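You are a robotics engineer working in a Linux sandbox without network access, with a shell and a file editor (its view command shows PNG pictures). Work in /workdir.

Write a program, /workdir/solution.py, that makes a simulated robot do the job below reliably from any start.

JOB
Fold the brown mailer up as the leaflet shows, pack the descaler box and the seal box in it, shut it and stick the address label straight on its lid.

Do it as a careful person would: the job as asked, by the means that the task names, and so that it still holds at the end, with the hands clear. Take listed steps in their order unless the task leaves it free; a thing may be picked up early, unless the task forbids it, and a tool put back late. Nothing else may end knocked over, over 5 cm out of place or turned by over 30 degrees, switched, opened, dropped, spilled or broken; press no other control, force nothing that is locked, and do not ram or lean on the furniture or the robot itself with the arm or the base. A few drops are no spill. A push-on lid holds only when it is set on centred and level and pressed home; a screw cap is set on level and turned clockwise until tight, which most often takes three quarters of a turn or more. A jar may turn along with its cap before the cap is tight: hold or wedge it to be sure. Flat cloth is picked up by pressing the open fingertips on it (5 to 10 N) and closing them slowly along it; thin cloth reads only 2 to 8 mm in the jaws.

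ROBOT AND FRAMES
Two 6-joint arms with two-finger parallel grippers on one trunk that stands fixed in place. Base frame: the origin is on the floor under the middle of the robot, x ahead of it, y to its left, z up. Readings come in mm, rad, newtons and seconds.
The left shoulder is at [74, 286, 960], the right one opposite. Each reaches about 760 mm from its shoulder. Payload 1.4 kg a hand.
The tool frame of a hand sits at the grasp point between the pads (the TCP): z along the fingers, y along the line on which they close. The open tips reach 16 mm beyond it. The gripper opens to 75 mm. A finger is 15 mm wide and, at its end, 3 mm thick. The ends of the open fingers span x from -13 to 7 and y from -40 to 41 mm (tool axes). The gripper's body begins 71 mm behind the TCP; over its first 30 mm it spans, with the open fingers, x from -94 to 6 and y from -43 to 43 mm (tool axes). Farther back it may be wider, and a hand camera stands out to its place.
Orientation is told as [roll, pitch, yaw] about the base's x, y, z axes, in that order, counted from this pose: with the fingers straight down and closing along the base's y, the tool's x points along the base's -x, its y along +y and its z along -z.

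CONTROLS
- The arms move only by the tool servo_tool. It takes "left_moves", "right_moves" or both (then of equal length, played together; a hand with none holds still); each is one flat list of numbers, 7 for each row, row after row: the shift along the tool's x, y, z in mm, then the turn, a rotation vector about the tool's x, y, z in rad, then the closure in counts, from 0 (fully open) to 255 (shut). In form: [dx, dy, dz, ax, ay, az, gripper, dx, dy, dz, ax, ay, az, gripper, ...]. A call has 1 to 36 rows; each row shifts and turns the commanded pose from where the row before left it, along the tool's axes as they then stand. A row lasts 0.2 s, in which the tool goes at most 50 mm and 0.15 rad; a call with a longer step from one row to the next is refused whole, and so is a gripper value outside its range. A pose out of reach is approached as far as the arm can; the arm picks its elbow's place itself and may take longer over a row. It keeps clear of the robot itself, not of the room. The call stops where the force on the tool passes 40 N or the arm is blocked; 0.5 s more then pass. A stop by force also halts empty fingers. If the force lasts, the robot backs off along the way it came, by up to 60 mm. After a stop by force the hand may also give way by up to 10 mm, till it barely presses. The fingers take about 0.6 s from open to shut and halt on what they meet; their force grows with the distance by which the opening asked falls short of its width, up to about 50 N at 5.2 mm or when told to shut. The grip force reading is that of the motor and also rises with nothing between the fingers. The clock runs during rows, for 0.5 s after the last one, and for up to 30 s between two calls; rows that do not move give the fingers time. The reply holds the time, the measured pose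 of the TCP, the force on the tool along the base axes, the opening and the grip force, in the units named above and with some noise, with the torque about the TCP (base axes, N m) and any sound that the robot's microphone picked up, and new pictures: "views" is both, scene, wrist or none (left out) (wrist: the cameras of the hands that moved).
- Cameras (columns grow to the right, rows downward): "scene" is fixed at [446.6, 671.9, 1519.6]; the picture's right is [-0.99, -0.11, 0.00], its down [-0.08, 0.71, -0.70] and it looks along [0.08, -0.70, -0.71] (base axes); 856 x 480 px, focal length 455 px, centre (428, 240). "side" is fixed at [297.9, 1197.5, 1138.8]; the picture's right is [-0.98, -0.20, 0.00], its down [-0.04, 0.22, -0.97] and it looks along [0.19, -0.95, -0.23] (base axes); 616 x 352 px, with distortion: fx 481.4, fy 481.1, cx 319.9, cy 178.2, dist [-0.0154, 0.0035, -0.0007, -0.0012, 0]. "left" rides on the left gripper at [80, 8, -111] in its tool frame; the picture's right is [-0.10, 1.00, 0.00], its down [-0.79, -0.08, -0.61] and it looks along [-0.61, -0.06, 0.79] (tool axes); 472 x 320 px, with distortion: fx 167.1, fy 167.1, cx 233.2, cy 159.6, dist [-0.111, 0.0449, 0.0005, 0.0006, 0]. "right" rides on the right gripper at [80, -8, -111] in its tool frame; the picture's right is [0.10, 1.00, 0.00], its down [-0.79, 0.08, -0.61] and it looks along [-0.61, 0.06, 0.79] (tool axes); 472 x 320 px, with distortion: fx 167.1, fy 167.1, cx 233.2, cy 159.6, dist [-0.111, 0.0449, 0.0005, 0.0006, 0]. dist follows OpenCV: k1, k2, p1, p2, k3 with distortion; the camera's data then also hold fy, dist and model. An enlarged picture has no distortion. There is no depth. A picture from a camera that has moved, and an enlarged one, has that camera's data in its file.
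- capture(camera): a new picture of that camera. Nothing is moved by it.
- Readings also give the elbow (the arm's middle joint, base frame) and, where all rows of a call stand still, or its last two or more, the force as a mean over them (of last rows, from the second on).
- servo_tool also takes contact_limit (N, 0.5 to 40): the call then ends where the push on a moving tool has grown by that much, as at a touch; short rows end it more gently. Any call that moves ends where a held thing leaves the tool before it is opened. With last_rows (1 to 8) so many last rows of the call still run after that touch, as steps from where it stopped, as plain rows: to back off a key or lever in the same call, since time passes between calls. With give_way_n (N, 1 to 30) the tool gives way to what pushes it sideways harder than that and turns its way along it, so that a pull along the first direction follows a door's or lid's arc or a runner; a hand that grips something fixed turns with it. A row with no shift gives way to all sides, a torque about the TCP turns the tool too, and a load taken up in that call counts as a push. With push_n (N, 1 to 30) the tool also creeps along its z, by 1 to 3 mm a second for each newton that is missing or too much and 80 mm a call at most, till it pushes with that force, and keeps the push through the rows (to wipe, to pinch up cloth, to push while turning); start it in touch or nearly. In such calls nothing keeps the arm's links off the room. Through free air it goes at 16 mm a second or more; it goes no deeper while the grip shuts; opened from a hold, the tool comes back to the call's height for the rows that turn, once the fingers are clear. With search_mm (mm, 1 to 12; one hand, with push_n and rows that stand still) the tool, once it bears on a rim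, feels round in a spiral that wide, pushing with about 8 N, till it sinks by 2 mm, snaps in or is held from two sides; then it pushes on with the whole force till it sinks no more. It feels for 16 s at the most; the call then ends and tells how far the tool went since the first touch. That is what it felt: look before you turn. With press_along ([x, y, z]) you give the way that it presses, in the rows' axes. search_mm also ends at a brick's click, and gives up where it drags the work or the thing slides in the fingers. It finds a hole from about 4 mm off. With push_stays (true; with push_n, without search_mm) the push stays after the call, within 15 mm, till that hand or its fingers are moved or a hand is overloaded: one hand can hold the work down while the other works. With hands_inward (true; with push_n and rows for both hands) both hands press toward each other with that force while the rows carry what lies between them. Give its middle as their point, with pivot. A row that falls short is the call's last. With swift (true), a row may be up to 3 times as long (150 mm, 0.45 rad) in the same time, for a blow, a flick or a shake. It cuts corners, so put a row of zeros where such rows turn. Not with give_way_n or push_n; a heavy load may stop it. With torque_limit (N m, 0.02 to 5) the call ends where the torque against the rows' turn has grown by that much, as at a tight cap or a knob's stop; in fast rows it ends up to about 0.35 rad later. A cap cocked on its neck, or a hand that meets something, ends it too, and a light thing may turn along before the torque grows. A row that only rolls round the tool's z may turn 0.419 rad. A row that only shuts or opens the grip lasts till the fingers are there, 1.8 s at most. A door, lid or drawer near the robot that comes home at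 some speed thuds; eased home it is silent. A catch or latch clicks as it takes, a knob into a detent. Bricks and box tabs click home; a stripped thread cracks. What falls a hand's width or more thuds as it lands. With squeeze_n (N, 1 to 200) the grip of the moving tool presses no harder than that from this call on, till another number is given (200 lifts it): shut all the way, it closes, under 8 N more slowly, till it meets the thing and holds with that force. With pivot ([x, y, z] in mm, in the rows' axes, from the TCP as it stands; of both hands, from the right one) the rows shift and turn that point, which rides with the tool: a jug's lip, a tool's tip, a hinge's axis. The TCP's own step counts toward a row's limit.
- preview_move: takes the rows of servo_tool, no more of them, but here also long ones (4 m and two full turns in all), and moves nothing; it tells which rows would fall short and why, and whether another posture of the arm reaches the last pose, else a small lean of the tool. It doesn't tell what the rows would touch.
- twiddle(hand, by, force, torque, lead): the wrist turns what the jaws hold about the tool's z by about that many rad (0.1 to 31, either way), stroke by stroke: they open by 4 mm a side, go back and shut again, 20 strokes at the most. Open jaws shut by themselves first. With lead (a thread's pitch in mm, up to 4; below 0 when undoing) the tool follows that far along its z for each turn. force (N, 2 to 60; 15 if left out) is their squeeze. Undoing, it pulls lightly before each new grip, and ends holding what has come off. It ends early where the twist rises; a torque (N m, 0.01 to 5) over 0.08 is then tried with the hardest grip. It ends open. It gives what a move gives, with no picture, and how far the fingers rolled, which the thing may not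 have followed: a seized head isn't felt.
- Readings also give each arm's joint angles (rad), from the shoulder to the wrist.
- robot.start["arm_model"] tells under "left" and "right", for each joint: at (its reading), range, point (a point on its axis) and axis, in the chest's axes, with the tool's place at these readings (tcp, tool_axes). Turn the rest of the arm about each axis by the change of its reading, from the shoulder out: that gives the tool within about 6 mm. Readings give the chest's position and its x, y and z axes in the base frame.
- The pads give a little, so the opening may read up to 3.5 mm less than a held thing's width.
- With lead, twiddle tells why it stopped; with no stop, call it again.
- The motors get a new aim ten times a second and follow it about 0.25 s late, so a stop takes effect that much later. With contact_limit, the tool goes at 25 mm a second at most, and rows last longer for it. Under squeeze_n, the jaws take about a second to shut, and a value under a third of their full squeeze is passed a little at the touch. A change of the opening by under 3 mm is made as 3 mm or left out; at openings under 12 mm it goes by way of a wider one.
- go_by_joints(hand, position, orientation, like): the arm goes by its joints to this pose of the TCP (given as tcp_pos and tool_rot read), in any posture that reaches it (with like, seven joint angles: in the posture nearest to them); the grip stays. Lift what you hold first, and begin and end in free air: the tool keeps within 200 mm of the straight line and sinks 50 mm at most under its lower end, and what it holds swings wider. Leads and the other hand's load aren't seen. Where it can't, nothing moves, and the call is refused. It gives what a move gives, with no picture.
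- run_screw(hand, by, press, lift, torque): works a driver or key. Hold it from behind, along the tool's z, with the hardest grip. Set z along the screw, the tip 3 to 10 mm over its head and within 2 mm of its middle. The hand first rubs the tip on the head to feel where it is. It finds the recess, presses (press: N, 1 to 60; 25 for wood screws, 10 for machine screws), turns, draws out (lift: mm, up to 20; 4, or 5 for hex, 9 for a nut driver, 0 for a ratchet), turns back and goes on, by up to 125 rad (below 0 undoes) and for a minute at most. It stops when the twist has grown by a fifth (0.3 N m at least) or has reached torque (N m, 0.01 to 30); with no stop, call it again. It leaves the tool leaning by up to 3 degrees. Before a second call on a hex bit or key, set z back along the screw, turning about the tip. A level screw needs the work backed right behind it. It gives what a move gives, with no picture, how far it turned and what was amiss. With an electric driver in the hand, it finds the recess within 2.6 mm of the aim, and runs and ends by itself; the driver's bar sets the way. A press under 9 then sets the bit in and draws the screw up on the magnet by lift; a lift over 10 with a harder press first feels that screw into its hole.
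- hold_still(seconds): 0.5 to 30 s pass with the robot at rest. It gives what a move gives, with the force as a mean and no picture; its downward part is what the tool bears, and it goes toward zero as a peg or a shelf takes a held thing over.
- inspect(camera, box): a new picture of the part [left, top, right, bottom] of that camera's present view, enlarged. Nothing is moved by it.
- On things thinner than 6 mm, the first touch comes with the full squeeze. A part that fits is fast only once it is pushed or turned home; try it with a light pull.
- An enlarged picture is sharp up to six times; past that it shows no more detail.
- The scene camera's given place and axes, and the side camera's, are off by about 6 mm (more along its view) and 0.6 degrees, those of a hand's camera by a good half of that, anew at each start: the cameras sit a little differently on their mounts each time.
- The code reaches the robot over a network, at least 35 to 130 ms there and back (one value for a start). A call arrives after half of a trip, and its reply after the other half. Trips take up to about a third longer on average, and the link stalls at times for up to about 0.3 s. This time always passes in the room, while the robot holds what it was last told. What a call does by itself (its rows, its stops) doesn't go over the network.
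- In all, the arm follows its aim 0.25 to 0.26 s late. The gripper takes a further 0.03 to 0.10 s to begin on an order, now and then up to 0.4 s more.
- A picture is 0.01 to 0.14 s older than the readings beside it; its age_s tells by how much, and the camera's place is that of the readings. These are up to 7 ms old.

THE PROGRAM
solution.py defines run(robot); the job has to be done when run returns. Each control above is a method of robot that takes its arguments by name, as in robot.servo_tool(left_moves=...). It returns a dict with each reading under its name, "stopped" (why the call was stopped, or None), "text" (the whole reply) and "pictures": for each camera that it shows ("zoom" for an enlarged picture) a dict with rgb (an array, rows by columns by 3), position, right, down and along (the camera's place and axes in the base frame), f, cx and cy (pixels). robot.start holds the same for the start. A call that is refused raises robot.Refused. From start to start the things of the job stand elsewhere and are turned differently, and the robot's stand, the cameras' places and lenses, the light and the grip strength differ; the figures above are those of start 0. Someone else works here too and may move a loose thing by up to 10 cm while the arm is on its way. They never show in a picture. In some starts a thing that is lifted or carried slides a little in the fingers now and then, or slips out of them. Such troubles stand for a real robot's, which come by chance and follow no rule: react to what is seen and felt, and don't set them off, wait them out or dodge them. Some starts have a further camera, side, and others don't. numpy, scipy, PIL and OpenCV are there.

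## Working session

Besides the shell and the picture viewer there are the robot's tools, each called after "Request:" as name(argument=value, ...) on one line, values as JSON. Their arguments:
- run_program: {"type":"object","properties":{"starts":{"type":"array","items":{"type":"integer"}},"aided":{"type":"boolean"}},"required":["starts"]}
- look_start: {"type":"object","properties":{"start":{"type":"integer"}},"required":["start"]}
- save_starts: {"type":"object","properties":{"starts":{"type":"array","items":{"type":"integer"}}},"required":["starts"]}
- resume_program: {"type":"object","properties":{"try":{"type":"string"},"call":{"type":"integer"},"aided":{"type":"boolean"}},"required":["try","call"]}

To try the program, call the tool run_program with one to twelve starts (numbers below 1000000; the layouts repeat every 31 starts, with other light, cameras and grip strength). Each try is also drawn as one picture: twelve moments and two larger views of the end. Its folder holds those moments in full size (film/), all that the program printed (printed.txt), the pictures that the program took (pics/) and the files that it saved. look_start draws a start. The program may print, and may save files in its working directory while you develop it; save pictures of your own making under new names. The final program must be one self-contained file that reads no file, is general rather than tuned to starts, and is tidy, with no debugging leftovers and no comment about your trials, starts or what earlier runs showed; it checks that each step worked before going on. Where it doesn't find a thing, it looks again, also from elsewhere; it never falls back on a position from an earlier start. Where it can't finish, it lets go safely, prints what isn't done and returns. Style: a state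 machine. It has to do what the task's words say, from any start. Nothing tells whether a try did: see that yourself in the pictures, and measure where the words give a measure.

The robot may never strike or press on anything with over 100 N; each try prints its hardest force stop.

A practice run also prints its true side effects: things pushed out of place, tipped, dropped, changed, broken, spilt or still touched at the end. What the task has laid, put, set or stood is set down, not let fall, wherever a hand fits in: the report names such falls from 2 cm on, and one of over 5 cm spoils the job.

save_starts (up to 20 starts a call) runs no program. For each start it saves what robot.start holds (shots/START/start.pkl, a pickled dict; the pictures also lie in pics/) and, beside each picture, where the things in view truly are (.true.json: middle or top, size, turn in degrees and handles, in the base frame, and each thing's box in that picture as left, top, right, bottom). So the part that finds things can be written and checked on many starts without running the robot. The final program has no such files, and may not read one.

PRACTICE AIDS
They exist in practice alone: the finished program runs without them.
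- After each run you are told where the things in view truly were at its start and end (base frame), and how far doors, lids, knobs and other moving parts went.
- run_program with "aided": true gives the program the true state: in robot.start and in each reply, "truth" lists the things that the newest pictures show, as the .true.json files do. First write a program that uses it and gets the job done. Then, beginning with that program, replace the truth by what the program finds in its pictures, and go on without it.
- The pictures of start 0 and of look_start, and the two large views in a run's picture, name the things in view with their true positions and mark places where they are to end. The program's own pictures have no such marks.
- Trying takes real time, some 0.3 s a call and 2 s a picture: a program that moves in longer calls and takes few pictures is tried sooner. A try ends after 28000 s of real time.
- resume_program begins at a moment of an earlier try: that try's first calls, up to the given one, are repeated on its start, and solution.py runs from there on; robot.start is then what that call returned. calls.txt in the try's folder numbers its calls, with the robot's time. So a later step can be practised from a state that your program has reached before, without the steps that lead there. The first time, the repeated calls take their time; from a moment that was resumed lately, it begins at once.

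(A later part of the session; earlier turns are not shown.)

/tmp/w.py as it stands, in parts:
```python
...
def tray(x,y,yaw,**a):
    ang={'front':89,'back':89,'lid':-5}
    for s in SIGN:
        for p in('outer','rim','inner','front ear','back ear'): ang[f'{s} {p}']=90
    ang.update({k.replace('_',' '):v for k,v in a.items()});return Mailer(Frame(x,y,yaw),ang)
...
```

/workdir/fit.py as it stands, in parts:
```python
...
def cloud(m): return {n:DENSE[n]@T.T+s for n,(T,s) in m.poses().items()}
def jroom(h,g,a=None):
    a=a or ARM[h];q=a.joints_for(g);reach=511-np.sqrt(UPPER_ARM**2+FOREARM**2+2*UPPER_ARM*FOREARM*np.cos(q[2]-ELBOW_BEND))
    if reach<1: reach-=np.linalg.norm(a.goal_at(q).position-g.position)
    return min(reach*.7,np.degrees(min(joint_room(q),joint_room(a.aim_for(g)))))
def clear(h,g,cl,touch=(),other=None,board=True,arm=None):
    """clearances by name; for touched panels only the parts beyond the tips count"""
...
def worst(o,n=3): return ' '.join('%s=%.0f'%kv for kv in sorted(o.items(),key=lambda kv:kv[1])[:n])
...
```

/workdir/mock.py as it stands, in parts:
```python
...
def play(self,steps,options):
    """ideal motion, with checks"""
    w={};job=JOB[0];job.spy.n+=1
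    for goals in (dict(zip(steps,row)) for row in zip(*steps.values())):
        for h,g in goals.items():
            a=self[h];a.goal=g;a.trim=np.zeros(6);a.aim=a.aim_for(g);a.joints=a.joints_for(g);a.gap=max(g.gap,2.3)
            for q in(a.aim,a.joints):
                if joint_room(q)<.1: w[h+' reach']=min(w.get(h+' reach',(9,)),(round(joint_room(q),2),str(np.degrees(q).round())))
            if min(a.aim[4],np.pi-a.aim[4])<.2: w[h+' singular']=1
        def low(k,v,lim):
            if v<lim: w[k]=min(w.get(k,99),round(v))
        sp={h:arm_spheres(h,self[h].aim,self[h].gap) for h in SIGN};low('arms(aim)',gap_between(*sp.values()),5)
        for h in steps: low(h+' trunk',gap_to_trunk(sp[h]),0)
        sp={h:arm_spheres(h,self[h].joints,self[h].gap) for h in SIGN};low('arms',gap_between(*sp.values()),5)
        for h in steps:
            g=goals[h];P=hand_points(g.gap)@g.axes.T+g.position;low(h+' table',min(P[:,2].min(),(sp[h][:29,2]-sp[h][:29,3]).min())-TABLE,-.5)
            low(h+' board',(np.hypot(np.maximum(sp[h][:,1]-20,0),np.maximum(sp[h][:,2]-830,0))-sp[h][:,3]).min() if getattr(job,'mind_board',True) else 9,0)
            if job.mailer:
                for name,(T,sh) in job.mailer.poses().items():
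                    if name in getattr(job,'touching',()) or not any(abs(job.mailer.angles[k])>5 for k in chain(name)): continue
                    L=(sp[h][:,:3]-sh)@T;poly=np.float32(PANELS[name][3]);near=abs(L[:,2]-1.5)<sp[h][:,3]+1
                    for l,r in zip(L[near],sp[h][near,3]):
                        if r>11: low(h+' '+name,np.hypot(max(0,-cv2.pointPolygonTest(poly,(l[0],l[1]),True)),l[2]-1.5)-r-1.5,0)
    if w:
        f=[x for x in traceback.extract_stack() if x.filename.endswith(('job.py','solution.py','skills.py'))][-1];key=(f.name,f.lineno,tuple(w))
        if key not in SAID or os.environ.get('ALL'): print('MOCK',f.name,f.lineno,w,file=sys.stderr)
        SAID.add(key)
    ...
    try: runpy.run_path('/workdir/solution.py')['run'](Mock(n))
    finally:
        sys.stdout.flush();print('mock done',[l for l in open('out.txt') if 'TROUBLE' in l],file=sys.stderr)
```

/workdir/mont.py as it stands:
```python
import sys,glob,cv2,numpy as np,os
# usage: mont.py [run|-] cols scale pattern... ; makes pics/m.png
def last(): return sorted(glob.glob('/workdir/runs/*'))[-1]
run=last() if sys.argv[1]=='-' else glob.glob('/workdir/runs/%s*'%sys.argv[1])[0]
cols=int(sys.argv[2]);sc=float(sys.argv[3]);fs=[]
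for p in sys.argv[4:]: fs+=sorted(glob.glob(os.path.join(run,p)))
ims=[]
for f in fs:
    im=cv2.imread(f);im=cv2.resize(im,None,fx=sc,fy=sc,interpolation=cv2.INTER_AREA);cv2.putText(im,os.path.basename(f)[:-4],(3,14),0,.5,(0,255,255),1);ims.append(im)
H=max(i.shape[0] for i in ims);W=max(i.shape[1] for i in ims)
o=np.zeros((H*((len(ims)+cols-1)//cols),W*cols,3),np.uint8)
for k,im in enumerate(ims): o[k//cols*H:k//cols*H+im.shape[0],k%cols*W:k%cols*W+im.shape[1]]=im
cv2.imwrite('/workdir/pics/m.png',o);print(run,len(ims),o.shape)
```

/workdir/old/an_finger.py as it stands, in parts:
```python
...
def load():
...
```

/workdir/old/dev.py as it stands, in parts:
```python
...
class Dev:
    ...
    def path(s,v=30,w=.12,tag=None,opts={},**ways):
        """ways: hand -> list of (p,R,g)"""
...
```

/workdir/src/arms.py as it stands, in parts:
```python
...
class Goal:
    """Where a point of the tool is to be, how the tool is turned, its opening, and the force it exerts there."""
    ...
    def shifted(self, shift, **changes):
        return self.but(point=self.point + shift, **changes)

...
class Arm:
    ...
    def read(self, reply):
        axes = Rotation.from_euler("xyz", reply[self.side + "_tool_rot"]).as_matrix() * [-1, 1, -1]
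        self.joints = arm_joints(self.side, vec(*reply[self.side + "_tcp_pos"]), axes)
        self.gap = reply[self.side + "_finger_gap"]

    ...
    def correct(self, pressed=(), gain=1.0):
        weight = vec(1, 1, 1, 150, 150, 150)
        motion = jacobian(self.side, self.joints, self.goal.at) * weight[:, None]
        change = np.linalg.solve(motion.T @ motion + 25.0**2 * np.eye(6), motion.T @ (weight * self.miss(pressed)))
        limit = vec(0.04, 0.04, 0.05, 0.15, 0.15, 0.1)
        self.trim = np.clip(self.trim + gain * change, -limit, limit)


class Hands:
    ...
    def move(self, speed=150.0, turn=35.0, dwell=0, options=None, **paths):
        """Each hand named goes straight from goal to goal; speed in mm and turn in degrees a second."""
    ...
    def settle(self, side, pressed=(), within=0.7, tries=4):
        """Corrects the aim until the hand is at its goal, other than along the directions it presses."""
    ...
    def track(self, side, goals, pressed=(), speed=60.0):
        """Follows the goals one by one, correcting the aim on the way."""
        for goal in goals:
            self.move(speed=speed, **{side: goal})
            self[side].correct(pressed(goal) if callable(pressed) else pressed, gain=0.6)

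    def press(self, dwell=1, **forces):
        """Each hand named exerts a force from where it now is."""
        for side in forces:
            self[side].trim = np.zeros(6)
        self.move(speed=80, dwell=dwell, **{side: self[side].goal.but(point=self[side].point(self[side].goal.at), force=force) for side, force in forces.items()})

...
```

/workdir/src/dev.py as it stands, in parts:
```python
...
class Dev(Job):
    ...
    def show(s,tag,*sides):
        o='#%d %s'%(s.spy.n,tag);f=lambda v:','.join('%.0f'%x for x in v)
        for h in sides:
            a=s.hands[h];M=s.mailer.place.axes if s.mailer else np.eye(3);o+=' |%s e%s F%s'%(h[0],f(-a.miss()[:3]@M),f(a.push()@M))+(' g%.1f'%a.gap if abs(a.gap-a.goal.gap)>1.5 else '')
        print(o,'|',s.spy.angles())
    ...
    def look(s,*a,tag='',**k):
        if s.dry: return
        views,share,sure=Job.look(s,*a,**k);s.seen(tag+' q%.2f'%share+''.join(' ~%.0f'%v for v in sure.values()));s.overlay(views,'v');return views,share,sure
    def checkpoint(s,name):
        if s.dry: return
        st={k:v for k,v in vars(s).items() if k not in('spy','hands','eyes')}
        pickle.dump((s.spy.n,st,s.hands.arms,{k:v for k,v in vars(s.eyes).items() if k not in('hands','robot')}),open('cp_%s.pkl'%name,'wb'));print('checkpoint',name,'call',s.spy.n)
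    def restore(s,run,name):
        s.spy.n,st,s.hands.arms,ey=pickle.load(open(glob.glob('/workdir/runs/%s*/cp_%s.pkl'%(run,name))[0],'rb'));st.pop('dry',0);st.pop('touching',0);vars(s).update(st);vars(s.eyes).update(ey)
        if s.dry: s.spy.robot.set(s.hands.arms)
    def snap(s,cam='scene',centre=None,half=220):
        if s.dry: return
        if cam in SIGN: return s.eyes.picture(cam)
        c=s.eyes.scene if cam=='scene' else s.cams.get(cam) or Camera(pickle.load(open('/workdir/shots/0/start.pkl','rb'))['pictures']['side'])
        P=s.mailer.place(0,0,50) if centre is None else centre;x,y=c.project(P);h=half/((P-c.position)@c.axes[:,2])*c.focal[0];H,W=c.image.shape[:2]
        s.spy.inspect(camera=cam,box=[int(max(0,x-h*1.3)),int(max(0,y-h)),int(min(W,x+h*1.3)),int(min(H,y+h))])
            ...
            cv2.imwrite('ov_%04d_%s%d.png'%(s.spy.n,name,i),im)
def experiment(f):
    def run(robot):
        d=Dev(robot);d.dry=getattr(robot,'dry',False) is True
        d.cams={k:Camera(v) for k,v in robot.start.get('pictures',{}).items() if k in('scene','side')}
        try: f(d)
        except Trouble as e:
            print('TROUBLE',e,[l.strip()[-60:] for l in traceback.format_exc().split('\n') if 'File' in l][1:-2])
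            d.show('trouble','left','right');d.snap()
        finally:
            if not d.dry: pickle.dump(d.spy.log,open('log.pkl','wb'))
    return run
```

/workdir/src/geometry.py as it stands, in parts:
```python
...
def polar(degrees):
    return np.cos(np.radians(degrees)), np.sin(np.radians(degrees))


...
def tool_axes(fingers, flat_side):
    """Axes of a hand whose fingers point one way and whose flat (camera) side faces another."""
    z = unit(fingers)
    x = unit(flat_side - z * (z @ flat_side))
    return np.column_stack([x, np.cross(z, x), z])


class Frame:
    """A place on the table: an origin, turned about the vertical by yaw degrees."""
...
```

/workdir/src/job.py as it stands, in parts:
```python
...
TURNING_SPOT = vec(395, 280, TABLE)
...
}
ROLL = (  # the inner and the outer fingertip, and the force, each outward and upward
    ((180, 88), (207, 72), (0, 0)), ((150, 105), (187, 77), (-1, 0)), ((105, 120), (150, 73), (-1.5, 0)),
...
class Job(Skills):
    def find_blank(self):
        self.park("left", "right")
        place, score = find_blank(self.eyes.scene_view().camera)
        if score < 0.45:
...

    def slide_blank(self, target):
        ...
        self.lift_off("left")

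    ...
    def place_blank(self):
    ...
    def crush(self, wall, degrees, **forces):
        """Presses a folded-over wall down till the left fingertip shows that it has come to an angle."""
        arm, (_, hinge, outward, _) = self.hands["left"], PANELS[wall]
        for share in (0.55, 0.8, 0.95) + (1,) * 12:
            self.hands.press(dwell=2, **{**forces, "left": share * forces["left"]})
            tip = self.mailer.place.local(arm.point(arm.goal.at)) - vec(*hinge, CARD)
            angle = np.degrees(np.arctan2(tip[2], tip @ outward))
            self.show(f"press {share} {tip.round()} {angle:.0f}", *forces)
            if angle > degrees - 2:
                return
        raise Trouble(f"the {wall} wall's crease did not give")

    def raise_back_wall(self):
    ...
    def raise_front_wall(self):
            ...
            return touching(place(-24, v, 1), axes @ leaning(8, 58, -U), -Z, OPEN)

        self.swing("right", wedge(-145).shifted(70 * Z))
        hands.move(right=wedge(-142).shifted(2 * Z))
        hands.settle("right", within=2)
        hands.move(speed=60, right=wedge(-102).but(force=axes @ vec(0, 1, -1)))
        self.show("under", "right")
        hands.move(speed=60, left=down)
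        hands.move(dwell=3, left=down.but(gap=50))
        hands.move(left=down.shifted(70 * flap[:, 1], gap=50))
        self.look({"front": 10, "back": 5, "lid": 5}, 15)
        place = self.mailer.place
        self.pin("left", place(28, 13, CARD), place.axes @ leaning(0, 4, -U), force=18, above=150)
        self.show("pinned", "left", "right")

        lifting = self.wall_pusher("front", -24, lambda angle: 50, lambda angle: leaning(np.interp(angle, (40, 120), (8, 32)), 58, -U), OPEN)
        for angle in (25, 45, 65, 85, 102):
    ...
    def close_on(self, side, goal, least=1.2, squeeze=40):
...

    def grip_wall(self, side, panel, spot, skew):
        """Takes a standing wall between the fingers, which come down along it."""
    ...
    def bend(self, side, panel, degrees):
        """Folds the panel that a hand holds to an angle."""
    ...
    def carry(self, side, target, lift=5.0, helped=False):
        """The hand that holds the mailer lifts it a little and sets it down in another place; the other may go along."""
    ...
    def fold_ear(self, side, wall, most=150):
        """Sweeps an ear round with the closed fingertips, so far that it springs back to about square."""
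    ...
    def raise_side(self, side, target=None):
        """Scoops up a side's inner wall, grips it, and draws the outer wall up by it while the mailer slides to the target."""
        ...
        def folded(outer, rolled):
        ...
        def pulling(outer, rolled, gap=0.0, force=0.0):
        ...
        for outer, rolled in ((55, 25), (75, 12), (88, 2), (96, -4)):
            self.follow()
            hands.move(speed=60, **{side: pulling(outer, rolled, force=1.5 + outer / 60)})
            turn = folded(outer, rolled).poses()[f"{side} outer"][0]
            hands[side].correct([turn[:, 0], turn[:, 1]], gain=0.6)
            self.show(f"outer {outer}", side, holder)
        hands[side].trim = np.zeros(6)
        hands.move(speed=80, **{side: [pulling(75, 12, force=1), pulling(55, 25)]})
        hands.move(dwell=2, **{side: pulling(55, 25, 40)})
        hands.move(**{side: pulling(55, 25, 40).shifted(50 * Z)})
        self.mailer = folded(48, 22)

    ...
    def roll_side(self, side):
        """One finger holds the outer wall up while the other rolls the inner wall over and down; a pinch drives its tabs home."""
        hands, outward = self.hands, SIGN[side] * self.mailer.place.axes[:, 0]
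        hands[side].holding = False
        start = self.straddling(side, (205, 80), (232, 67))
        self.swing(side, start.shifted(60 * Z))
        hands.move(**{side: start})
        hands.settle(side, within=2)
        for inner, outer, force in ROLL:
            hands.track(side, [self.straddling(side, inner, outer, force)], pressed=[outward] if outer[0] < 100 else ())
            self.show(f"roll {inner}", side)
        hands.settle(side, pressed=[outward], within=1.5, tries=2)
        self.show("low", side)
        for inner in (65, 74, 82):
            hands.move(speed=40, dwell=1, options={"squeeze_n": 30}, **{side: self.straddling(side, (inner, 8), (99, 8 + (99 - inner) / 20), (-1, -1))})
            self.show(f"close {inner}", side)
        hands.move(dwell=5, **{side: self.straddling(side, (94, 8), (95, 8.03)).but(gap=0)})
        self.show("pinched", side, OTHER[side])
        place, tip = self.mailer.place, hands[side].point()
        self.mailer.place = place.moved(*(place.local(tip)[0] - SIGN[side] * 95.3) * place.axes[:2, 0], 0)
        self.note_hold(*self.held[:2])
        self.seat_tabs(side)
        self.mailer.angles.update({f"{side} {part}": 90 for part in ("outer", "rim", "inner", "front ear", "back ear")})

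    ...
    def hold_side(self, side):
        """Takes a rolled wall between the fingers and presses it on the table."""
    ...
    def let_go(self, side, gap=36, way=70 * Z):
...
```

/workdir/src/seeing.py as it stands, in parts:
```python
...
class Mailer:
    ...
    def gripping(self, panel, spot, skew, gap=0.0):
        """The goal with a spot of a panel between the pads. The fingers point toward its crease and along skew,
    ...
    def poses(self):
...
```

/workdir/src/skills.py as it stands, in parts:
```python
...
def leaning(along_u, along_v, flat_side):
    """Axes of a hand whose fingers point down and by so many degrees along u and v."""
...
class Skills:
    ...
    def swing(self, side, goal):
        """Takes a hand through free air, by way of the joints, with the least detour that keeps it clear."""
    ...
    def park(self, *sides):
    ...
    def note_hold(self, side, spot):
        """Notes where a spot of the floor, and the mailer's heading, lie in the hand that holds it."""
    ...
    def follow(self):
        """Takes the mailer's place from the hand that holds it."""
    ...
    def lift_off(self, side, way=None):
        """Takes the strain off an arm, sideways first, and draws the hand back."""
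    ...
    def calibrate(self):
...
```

```bash
cd /workdir && python3 - <<'E'
import re
s=open('src/job.py').read()
s=s.replace('''ROLL = (''','''WING_STROKE = (  # the angles of a right wing and of the lid, which gives; the fingers' lean along u and v; where their flat side faces
    (-5, 0, -54, 20, 276), (45, 10, -52, 30, 260), (100, 0, -50, 48, 228), (140, -12, -44, 52, 222), (172, -25, -40, 50, 222))
ROLL = (''',1)
s+='''
    def fold_wing(self, side, most=170):
        hands, s, wing, rest = self.hands, SIGN[side], f"{side} wing", self.mailer.angles["lid"]
        knots, *columns = zip(*WING_STROKE)

        def pushing(angle, off=0.0):
            lid, along_u, along_v, facing = (np.interp(angle, knots, values) for values in columns)
            self.mailer.angles["lid"] = rest + lid
            axes = self.mailer.place.axes @ leaning(s * along_u, along_v, vec(*polar(facing), 0) * [s, 1, 1])
            return self.pushing(wing, (s * 121, 162), axes, angle, off=off)

        self.follow()
        ready = pushing(-5, 14)
        self.swing(side, ready.shifted(-70 * ready.axes[:, 2] + 15 * Z))
        hands.move(speed=100, **{side: ready.shifted(-35 * ready.axes[:, 2])})
        hands.settle(side, within=2)
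        hands.move(speed=100, **{side: ready})
        self.show("ready", side)
        for angles in np.array_split(np.linspace(0, most, 16), 8):
            hands.move(speed=70, **{side: [pushing(angle) for angle in angles]})
            hands[side].correct(gain=0.5)
            self.show(f"wing {angles[-1]:.0f}", side)
        hands.settle(side, within=1.5, tries=2)
        self.show("most", side)
        hands.move(speed=80, **{side: [pushing(angle, 2) for angle in (most - 15, 130, 105, 85)]})
        self.lift_off(side, -70 * hands[side].goal.axes[:, 2])
        self.mailer.angles.update({wing: 0.54 * most, "lid": rest - 10})

    def fold_flap(self, side):
        hands = self.hands
        skew = 0.2 * U

        def holding(lid, flap, gap=0.0, force=0.0):
            state = self.mailer.folded({"lid": lid, "flap": flap})
            return state.gripping("flap", (0, 286), skew, gap).but(force=-force * state.poses()["lid"][0][:, 2])

        self.grip_wall(side, "flap", (0, 286), skew)
        for lid, flap in ((-20, 25), (-30, 50), (-40, 80), (-45, 105), (-50, 125)):
            hands.track(side, [holding(lid, flap, force=2)])
            self.show(f"flap {lid} {flap}", side)
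        hands[side].trim = np.zeros(6)
        hands.move(speed=80, **{side: [holding(-40, 95, force=1), holding(-27, 67)]})
        self.let_go(side, 30, -60 * hands[side].goal.axes[:, 2])
        self.mailer.angles.update(lid=-27, flap=67)
'''
open('src/job.py','w').write(s)
E
cat > solution.py <<'E'
import sys; sys.path.insert(0,'/workdir/src')
from dev import *
dev_short=lambda t:' '.join(w for w in t.split() if w[:2] in('LI','TF','lw','rw','B=') or w[0] in '0123456789yt')
@experiment
def run(d):
    d.restore('069_start0','P');H=d.hands;d.touching=('left wing','flap','right outer','right inner','right rim')
    A=d.spy.angles;d.spy.angles=lambda:dev_short(A())
    d.fold_wing('left');d.look({'lid':10,'left wing':15},8);d.show('wing');d.snap();d.checkpoint('W')
    d.fold_flap('left');d.park('left');d.look({'lid':10,'flap':15,'left wing':5},8);d.show('flap');d.snap();d.checkpoint('X')
E
python3 mock.py 0
```

```text
MOCK swing 59 {'left reach': (np.float64(0.02), '[33. 55. 55. 87. 36. 33.]')}
MOCK grip_wall 195 {'left reach': (np.float64(-0.41), '[ -8.  52.  30. 112.  74.  77.]')}
MOCK grip_wall 197 {'left reach': (np.float64(-0.36), '[ -8.  55.  30. 109.  74.  77.]')}
MOCK close_on 185 {'left reach': (np.float64(-0.33), '[ -8.  57.  30. 107.  74.  77.]')}
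MOCK fold_flap 417 {'left reach': (np.float64(-0.27), '[ -9.  56.  30. 103.  75.  76.]')}
MOCK fold_flap 417 {'left lid': -4, 'arms': -10}
MOCK fold_flap 417 {'arms': -25, 'left lid': -13, 'arms(aim)': -8}
MOCK fold_flap 420 {'arms': -25, 'left lid': -10}
mock done []
```

```bash
cd /workdir && cat > /tmp/f.py <<'E'
import sys; sys.path.insert(0,'/tmp')
from w import *
def fg(m,u,ang,flat,gap=2.3,v=284):
    T,sh=m.poses()['flap'];f=vec(np.sin(np.radians(ang)),-np.cos(np.radians(ang)),0)
    return Goal(T@vec(u,v,1.5)+sh,T@tool_axes(f,flat*np.cross(f,Z)),gap,np.zeros(3))
if __name__=='__main__':
 for side,pls in(('left',[(402,218,-84),(440,218,-84),(420,200,-65),(420,160,-84)]),('right',[(402,218,-84),(400,170,-84),(400,170,-100)])):
  s=SIGN[side]
  for pl in pls:
    res=[]
    for ang in range(0,91,15):
      for flat in(-1,1):
        for lid in(-20,-35,-50):
         for phi0 in (0,15,25):
          o={};u=s*(30 if ang<40 else 60);ok=None
          for t,fl in [(0,phi0+5)]+[(1,f) for f in(70,90,100,110,120,130,140)]:
            m=tray(*pl,lid=-5+(lid+5)*min(1,t*fl/100),flap=fl,**({'left_wing':88,'right_wing':88 if side=='right' else 0}));g=fg(m,u,-s*ang,flat)
            j=min(jroom(side,g),jroom(side,g.shifted(-45*g.axes[:,2]))+5 if t==0 else 99)
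            if j<5: break
            hold=Goal(m.place(-s*95,-10,25),m.place.axes@leaning(0,36,-V),9)
            cl=cloud(m);cl.pop('flap');c=clear(side,g,cl,(),hold)
            if min(c.values())<4: break
            ok=fl
            for k,v in c.items(): o[k]=min(o.get(k,999),v)
          if ok and ok>=90: res.append((ok+lid/5-phi0/5+min(o.values())/2,(ang,flat,lid,phi0,ok),o))
    print(side,pl,' ; '.join('%s %s'%(k,worst(o,2)) for _,k,o in sorted(res,key=lambda r:-r[0])[:4]))
E
time python3 /tmp/f.py
```

```text
left (402, 218, -84) (15, 1, -50, 15, 130) joint=7 lid=9 ; (30, 1, -50, 15, 130) joint=5 lid=8 ; (15, 1, -50, 25, 130) joint=7 lid=9 ; (30, 1, -50, 25, 130) joint=5 lid=8
left (440, 218, -84) (15, 1, -50, 15, 130) lid=9 joint=13 ; (30, 1, -50, 15, 130) lid=8 joint=12 ; (15, 1, -50, 25, 130) lid=9 joint=13 ; (30, 1, -50, 25, 130) lid=8 joint=12
left (420, 200, -65) (15, 1, -50, 0, 130) lid=9 joint=12 ; (15, 1, -50, 15, 130) lid=9 joint=12 ; (15, 1, -50, 25, 130) lid=9 joint=12 ; (30, 1, -50, 0, 120) lid=10 left wing=22
left (420, 160, -84) (15, 1, -50, 15, 130) lid=9 joint=13 ; (30, 1, -50, 15, 130) lid=8 joint=9 ; (15, 1, -50, 25, 130) lid=9 joint=13 ; (30, 1, -50, 25, 130) lid=8 joint=9
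right (402, 218, -84) 
right (400, 170, -84) (30, -1, -50, 25, 140) joint=5 lid=7 ; (30, -1, -35, 25, 130) joint=7 lid=8 ; (30, -1, -20, 25, 110) joint=7 lid=12
right (400, 170, -100) (30, -1, -50, 25, 140) lid=7 right wing=13 ; (30, -1, -35, 25, 130) lid=8 joint=14 ; (30, -1, -20, 25, 120) joint=8 board=9
real	0m12.152s
user	0m12.271s
sys	0m0.046s
```

```bash
cd /workdir && python3 - <<'E'
s=open('src/job.py').read()
s=s.replace('''        skew = 0.2 * U

        def holding(''','''        spot, skew = (-30, 284), 0.35 * U

        def holding(''')
s=s.replace('''state.gripping("flap", (0, 286), skew, gap)''','''state.gripping("flap", spot, skew, gap)''')
s=s.replace('''        self.grip_wall(side, "flap", (0, 286), skew)
        for lid, flap in ((-20, 25), (-30, 50), (-40, 80), (-45, 105), (-50, 125)):''','''        rest = self.mailer.angles["lid"]
        grip = holding(rest, 0, 56).but(axes=holding(0, 20).axes)
        self.swing(side, grip.shifted(50 * Z - 15 * grip.axes[:, 2]))
        hands.settle(side, within=2)
        hands.move(speed=80, **{side: grip})
        self.close_on(side, holding(rest, 15).but(axes=grip.axes), squeeze=25)
        self.show("gripped", side)
        for lid, flap in ((-20, 45), (-35, 75), (-45, 105), (-50, 128)):''')
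open('src/job.py','w').write(s)
E
python3 mock.py 0
```

```text
MOCK swing 59 {'left reach': (np.float64(0.02), '[33. 55. 55. 87. 36. 33.]')}
MOCK fold_flap 423 {'left lid': -6}
MOCK fold_flap 426 {'left lid': -13}
mock done []
```

Request:
resume_program(try="069_start0", call=449, aided=true)

```text
start 0: the program ran to its end; ended at 723 s after 36 calls; force stops 0; side effects: sp box right side is still touched; sp box right inner is still touched; picture: runs/070_start0/film.png
truly, at the start (base frame, mm): brown mailer middle [424.0, 115.0, 741.0], turned -84.0 degrees; descaler box middle [561.0, -416.0, 762.0], turned -17.0 degrees; brown mailer inside top [428.0, 115.0, 743.0], turned -84.0 degrees; seal box middle [586.0, -335.0, 761.0], turned -17.0 degrees; address label middle [616.0, -241.0, 827.0], turned -17.0 degrees; brown mailer right front ear middle [345.0, -16.0, 741.0], turned to -0.0 degrees (shut 90.0, open 0.0); brown mailer front wall middle [332.0, 106.0, 741.0], turned to 0.0 degrees (shut 90.0, open 0.0); brown mailer right outer wall middle [437.0, -15.0, 741.0], turned to 0.0 degrees (shut 90.0, open 0.0); brown mailer right wall top middle [440.0, -49.0, 741.0], turned to 0.0 degrees (shut 90.0, open 0.0); brown mailer left front ear middle [321.0, 228.0, 741.0], turned to -0.0 degrees (shut 90.0, open 0.0); brown mailer right inner wall middle [443.0, -84.0, 741.0], turned to 0.0 degrees (shut 90.0, open 0.0); brown mailer left outer wall middle [412.0, 244.0, 741.0], turned to 0.0 degrees (shut 90.0, open 0.0); brown mailer right back ear middle [527.0, 2.0, 741.0], turned to 0.0 degrees (shut 90.0, open 0.0); brown mailer back wall middle [517.0, 124.0, 741.0], turned to -0.0 degrees (shut 90.0, open 0.0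); brown mailer left wall top middle [408.0, 279.0, 741.0], turned to 0.0 degrees (shut 90.0, open 0.0); brown mailer left inner wall middle [405.0, 313.0, 741.0], turned to 0.0 degrees (shut 90.0, open 0.0)
truly, at the end (base frame, mm): brown mailer middle [408.0, 216.0, 742.0], turned -85.0 degrees; descaler box middle [561.0, -416.0, 762.0], turned -17.0 degrees; brown mailer inside top [412.0, 216.0, 743.0], turned -85.0 degrees; seal box middle [586.0, -335.0, 761.0], turned -17.0 degrees; address label middle [616.0, -241.0, 827.0], turned -17.0 degrees; brown mailer right front ear middle [382.0, 118.0, 773.0], turned to 89.8 degrees (shut 90.0, open 0.0); brown mailer right outer wall middle [416.0, 118.0, 774.0], turned to 90.3 degrees (shut 90.0, open 0.0); brown mailer right inner wall middle [416.0, 125.0, 775.0], turned to 99.9 degrees (shut 90.0, open 0.0); brown mailer right wall top middle [416.0, 122.0, 806.0], turned to 80.4 degrees (shut 90.0, open 0.0); brown mailer right back ear middle [450.0, 124.0, 773.0], turned to 89.8 degrees (shut 90.0, open 0.0); brown mailer front wall middle [346.0, 211.0, 773.0], turned to 89.3 degrees (shut 90.0, open 0.0); brown mailer back wall middle [470.0, 221.0, 773.0], turned to 88.7 degrees (shut 90.0, open 0.0); brown mailer right lid wing middle [499.0, 113.0, 863.0], turned to -0.0 degrees (shut 90.0, open 0.0); brown mailer lid middle [489.0, 223.0, 862.0], turned to -16.6 degrees (shut 90.0, open 0.0); brown mailer left inner wall middle [400.0, 307.0, 775.0], turned to 98.0 degrees (shut 90.0, open 0.0); brown mailer left wall top middle [400.0, 311.0, 805.0], turned to 81.3 degrees (shut 90.0, open 0.0)
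truly, parts that move: brown mailer right front ear turns from 90 (shut) to 0 (open) degrees: -0 at the start, -0 to 90 on the way, 89.8 at the end; brown mailer front wall turns from 90 (shut) to 0 (open) degrees: 0 at the start, 0 to 89.3 on the way, 89.3 at the end; brown mailer right outer wall turns from 90 (shut) to 0 (open) degrees: 0 at the start, 0 to 90.4 on the way, 90.3 at the end; brown mailer right wall top turns from 90 (shut) to 0 (open) degrees: 0 at the start, 0 to 81.9 on the way, 80.4 at the end; brown mailer left front ear turns from 90 (shut) to 0 (open) degrees: -0 at the start, -0 to 90 on the way, 89.5 at the end; brown mailer right inner wall turns from 90 (shut) to 0 (open) degrees: 0 at the start, 0 to 100 on the way, 99.9 at the end; brown mailer left outer wall turns from 90 (shut) to 0 (open) degrees: 0 at the start, 0 to 90.4 on the way, 89.6 at the end; brown mailer right back ear turns from 90 (shut) to 0 (open) degrees: 0 at the start, 0 to 89.9 on the way, 89.8 at the end
#453 ready |l e2,-1,0 F-1,0,1 | 402,219,742 y-84 LI=98 LID?-4
#454 wing 11 |l e8,-9,2 F-1,-1,1 | 401,219,741 y-83 LI=98 lw=9 LID?-4
#455 wing 34 |l e3,0,2 F-1,-1,2 | 400,219,741 y-83 LI=98 lw=14 LID?-4
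#456 wing 57 |l e-5,5,2 F2,-2,1 | 399,219,742 y-82 LI=98 lw=21 LID?-4
#457 wing 79 |l e-9,8,5 F5,1,-0 | 399,218,742 y-82 LI=98 lw=30 LID?-4
#458 wing 102 |l e-11,10,4 F5,0,-0 | 400,215,741 y-83 LI=98 lw=42 LID?-4
#459 wing 125 |l e-13,10,2 F6,1,-1 | 405,210,741 y-84 LI=98 lw=50 LID?-4
#460 wing 147 |l e-18,14,4 F7,1,-2 | 415,202,741 y-86 LI=98 lw=59 LID=7
#461 wing 170 |l e-17,12,10 F9,2,-4 | 423,195,741 y-89 LI=98 lw=65 LID=5
#463 most |l e-15,15,9 F9,1,-5 | 424,194,741 y-90 LI=98 lw=64 LID=5
   seen  q0.52 ~0 ~4 [413.4 210. ] -84.8 front=90 back=88 lid=2 lfe=90 lbe=90 lw=70 lo=90 lr=90 li=90 rfe=90 rbe=90 ro=90 rr=90 ri=90
#468 wing | 407,213,742 y-85 B=90 LI=98 lw=42 LID?5
checkpoint W call 469
#473 gripped |l e-2,-1,-3 F-0,-1,2 g17.1 | 406,214,742 y-85 B=90 LI?98 lw=42
#474 flap -20 45 |l e2,-10,0 F-0,4,-1 g2.5 | 410,214,742 y-86 B=88 LI?98 lw=42 LID=-16 TF=37
#475 flap -35 75 |l e3,-1,0 F-0,3,-1 g2.5 | 410,214,742 y-86 B=86 LI?98 lw=42 LID=-32 TF=71
#476 flap -45 105 |l e2,-1,3 F-0,5,-2 g2.5 | 410,215,742 y-86 B=86 LI?98 lw=42 LID=-40 TF=101
#477 flap -50 128 |l e2,-0,4 F-1,-1,1 g2.5 | 411,215,742 y-86 B=85 LI?98 lw=42 LID=-45 TF=124
   seen  q0.71 ~0 ~1 ~2 [409.3 212.8] -85.8 front=90 back=88 lid=-16 flap=56 lfe=90 lbe=90 lw=72 lo=90 lr=90 li=90 rfe=90 rbe=90 ro=90 rr=90 ri=90
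#484 flap | 408,216,742 y-85 B=88 LI=98 lw?42 LID=-16 TF?57
checkpoint X call 485
```

```bash
cd /workdir && python3 mont.py 070_start0 2 0.7 'pics/*zoom.png'; ls runs/070_start0/pics runs/070_start0/film; python3 - <<'E'
import pickle
for l in pickle.load(open('runs/070_start0/log.pkl','rb'))[3:18]: print(l[0],l[1],l[3])
E
```

```text
/workdir/runs/070_start0 5 (1008, 1198, 3)
runs/070_start0/film:
00_627s.png
01_627s.png
02_662s.png
03_662s.png
04_662s.png
05_662s.png
06_701s.png
07_701s.png
08_701s.png
09_701s.png
10_723s.png
11_723s.png

runs/070_start0/pics:
509_zoom.json
509_zoom.png
526_zoom.json
526_zoom.png
527_left.json
527_left.png
528_right.json
528_right.png
529_zoom.json
529_zoom.png
544_zoom.json
544_zoom.png
545_right.json
545_right.png
546_zoom.json
546_zoom.png
453 servo_tool 679.2
454 servo_tool 680.6
455 servo_tool 681.7
456 servo_tool 682.7
457 servo_tool 683.7
458 servo_tool 684.8
459 servo_tool 685.8
460 servo_tool 686.8
461 servo_tool 687.8
462 servo_tool 688.9
463 servo_tool 689.7
464 servo_tool 691.8
465 servo_tool 694.0
466 inspect None
467 capture None
```

View /workdir/runs/070_start0/film.png

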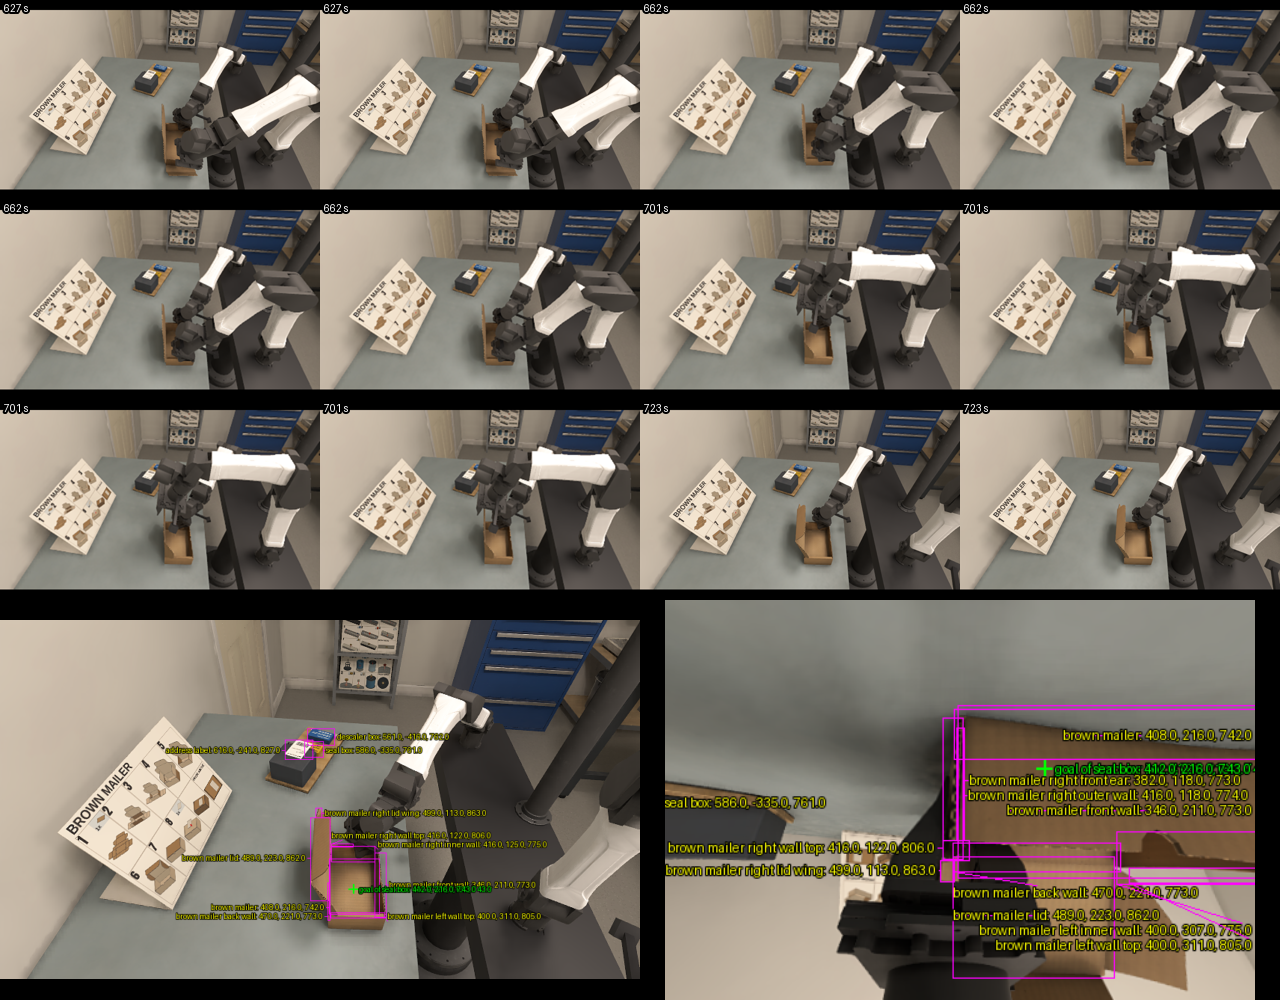

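```bash
cd /workdir && python3 - <<'E'
s=open('src/job.py').read()
s=s.replace('''        hands.move(dwell=3, left=down.but(gap=50))''','''        hands["left"].holding = False
        hands.move(dwell=3, left=down.but(gap=50))''')
s=s.replace('''        hands.move(dwell=2, **{side: pulling(55, 25, 40)})''','''        hands[side].holding = False
        hands.move(dwell=2, **{side: pulling(55, 25, 40)})''')
s=s.replace('''        hands[side].holding = False
        start = self.straddling''','''        start = self.straddling''')
s=s.replace('''            self.hands.press(dwell=2, **{**forces, "left": share * forces["left"]})
''','''            try:
                self.hands.press(dwell=2, **{**forces, "left": share * forces["left"]})
            except Trouble:
                forces["left"] = 0.9 * forces["left"]
''')
s+='''
    def form_tray(self):
        self.lift_off("left", 30 * Z)
        self.park("right")
        self.grip_wall("left", "front", (-62, -101), 0.5 * U)
        self.bend("left", "front", 90)
        self.note_hold("left", vec(-62, -61.5, 0))
        self.mark("G")
        self.carry("left", Frame(385, 285, -86))
        self.look({"back": 5, "lid": 5}, 8)
        self.fold_ear("right", "back")
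        self.fold_ear("right", "front")
        self.mark("E")
        self.carry("left", Frame(400, 335, -86))
        self.look({}, 8)
        self.raise_side("right", Frame(395, 238, -78))
        self.look({"right outer": 10, "right rim": 10, "back": 5}, 8)
        self.mark("H")
        self.roll_side("right")
        self.mark("R")
        self.look({"lid": 5}, 8)
        self.hold_side("right")
        self.let_go("left", way=self.mailer.place.axes @ vec(-35, 0, 70))
        self.carry("right", Frame(410, 225, -84))
        self.look({"left front ear": 15, "left back ear": 15, "back": 5, "lid": 5}, 8)
        self.mark("G2")
        self.fold_ear("left", "back")
        self.fold_ear("left", "front")
        self.mark("E2")
        self.raise_side("left")
        self.look({"left outer": 10, "left rim": 10, "back": 5}, 8)
        self.mark("H2")
        self.roll_side("left")
        self.lift_off("left", 100 * Z)
        self.park("left")
        self.look({"lid": 5}, 8)
        self.mark("P")
'''
open('src/job.py','w').write(s)
s=open('src/dev.py').read()
s=s.replace('''    def restore(s''','''    def mark(s,name):
        s.show('MARK '+name);s.checkpoint(name);s.reached=name
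    def restore(s''')
s=s.replace('''        try: f(d)
''','''        out=sys.stdout
        if quiet and not d.dry: sys.stdout=open('log.txt','w')
        try: f(d)
''').replace("def experiment(f):","def experiment(f,quiet=False):")
s=s.replace('''            print('TROUBLE',e,[l.strip()[-60:] for l in traceback.format_exc().split('\\n') if 'File' in l][1:-2])
''','''            msg='TROUBLE %s %s'%(e,[l.strip().split(', line ')[-1] for l in traceback.format_exc().split('\\n') if 'File' in l][1:-1]);print(msg)
            if sys.stdout is not out: print(msg,file=out)
''')
s=s.replace('''        finally:
''','''        finally:
            sys.stdout.flush();sys.stdout=out
            if quiet: print('reached',getattr(d,'reached',None))
''')
s+='''def quietly(f): return experiment(f,True)
'''
open('src/dev.py','w').write(s)
E
grep -n "look(" runs/059_start0/solution.py runs/06[0135]_start0/solution.py | cut -c1-420
cat > solution.py <<'E'
import sys; sys.path.insert(0,'/workdir/src')
from dev import *
@quietly
def run(d):
    d.touching=tuple(PANELS)
    d.find_blank();d.slide_blank(TURNING_SPOT);d.park('left');d.calibrate();print(d.misses);d.place_blank();d.mark('A')
    d.raise_back_wall();d.mark('B')
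    d.raise_front_wall();d.mailer.angles.update({'left back ear':-36,'right back ear':-36});d.mark('F')
    d.form_tray()
E
for n in 1 2; do python3 mock.py $n; done
```

```text
runs/060_start0/solution.py:12:    d.look({'back':5,'lid':5,'right back ear':10,'right front ear':10},8);d.checkpoint('G')
runs/060_start0/solution.py:15:    d.look({'back':5,'lid':5,'right back ear':10,'right front ear':10},5);d.checkpoint('E')
runs/061_start0/solution.py:7:    d.carry('left',Frame(385,285,-86));d.look({'back':5,'lid':5},8)
runs/061_start0/solution.py:11:    d.carry('left',Frame(400,335,-86));d.look({},8)
runs/061_start0/solution.py:12:    d.raise_side('right',Frame(395,238,-78));d.show('released');d.look({'right outer':10,'right rim':10,'back':5},8)
runs/063_start0/solution.py:9:    H.move(right=g.shifted(70*Z,gap=30));d.look({},8)
runs/065_start0/solution.py:8:    d.look({'lid':5},8);d.hold_side('right');d.show('held','right');d.let_go('left',way=d.mailer.place.axes@vec(-35,0,70));d.show('let go','right')
runs/065_start0/solution.py:9:    d.carry('right',Frame(410,225,-84));d.show('carried','right');d.look({'lid':5,'left back ear':10,'left front ear':10},8);d.checkpoint('G')
runs/065_start0/solution.py:13:    d.raise_side('left');d.show('released');d.look({'left outer':10,'left rim':10,'back':5},8)MOCK swing 59 {'right board': 0}
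MOCK raise_front_wall 177 {'arms': 3}
MOCK lift_off 108 {'left reach': (np.float64(0.09), '[ 1. 39. 58. 83. 90. -9.]')}
MOCK fold_ear 240 {'right board': -9}
MOCK fold_ear 242 {'right board': -3}
MOCK carry 221 {'left reach': (np.float64(0.07), '[ 26.  25. 122.  44.  65. 114.]')}
MOCK carry 224 {'left reach': (np.float64(0.07), '[ 26.  25. 122.  43.  65. 114.]')}
MOCK raise_side 275 {'left reach': (np.float64(0.05), '[ 26.  25. 121.  45.  65. 115.]')}
MOCK raise_side 280 {'left reach': (np.float64(0.05), '[ 26.  25. 121.  45.  65. 115.]')}
MOCK roll_side 328 {'right board': -10}
MOCK roll_side 331 {'right board': -9}
mock done ["TROUBLE the right tabs did not click ['9, in run', '451, in form_tray', '343, in roll_side']\n"]
MOCK raise_front_wall 177 {'arms': 3}
MOCK lift_off 108 {'left reach': (np.float64(0.09), '[ 1. 39. 58. 83. 90. -9.]')}
MOCK fold_ear 240 {'right board': -9}
MOCK fold_ear 242 {'right board': -3}
MOCK carry 221 {'left reach': (np.float64(0.07), '[ 26.  25. 122.  44.  65. 114.]')}
MOCK carry 224 {'left reach': (np.float64(0.07), '[ 26.  25. 122.  43.  65. 114.]')}
MOCK raise_side 275 {'left reach': (np.float64(0.05), '[ 26.  25. 121.  45.  65. 115.]')}
MOCK raise_side 280 {'left reach': (np.float64(0.05), '[ 26.  25. 121.  45.  65. 115.]')}
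MOCK roll_side 328 {'right board': -10}
MOCK roll_side 331 {'right board': -9}
mock done ["TROUBLE the right tabs did not click ['9, in run', '451, in form_tray', '343, in roll_side']\n"]
```

```bash
cd /workdir && sed -i 's/(-62, -101), 0.5 \* U/(-62, -101), 0.43 * U/' src/job.py && sed -i "s/w={};job=JOB\[0\];job.spy.n+=1/w={};job=JOB[0];job.spy.n+=1;self.heard='click'/" mock.py && python3 mock.py 3
```

```text
MOCK raise_front_wall 177 {'arms': 3}
MOCK lift_off 108 {'left reach': (np.float64(0.09), '[ 1. 39. 58. 83. 90. -9.]')}
MOCK fold_ear 240 {'right board': -9}
MOCK fold_ear 242 {'right board': -2}
MOCK raise_side 275 {'left reach': (np.float64(0.09), '[ 25.  23. 122.  44.  67. 113.]')}
MOCK raise_side 280 {'left reach': (np.float64(0.1), '[ 25.  23. 123.  43.  67. 112.]')}
MOCK roll_side 328 {'right board': -10}
MOCK roll_side 331 {'right board': -9}
MOCK swing 59 {'left reach': (np.float64(0.06), '[32. 69. 42. 85. 37. 32.]')}
mock done []
```

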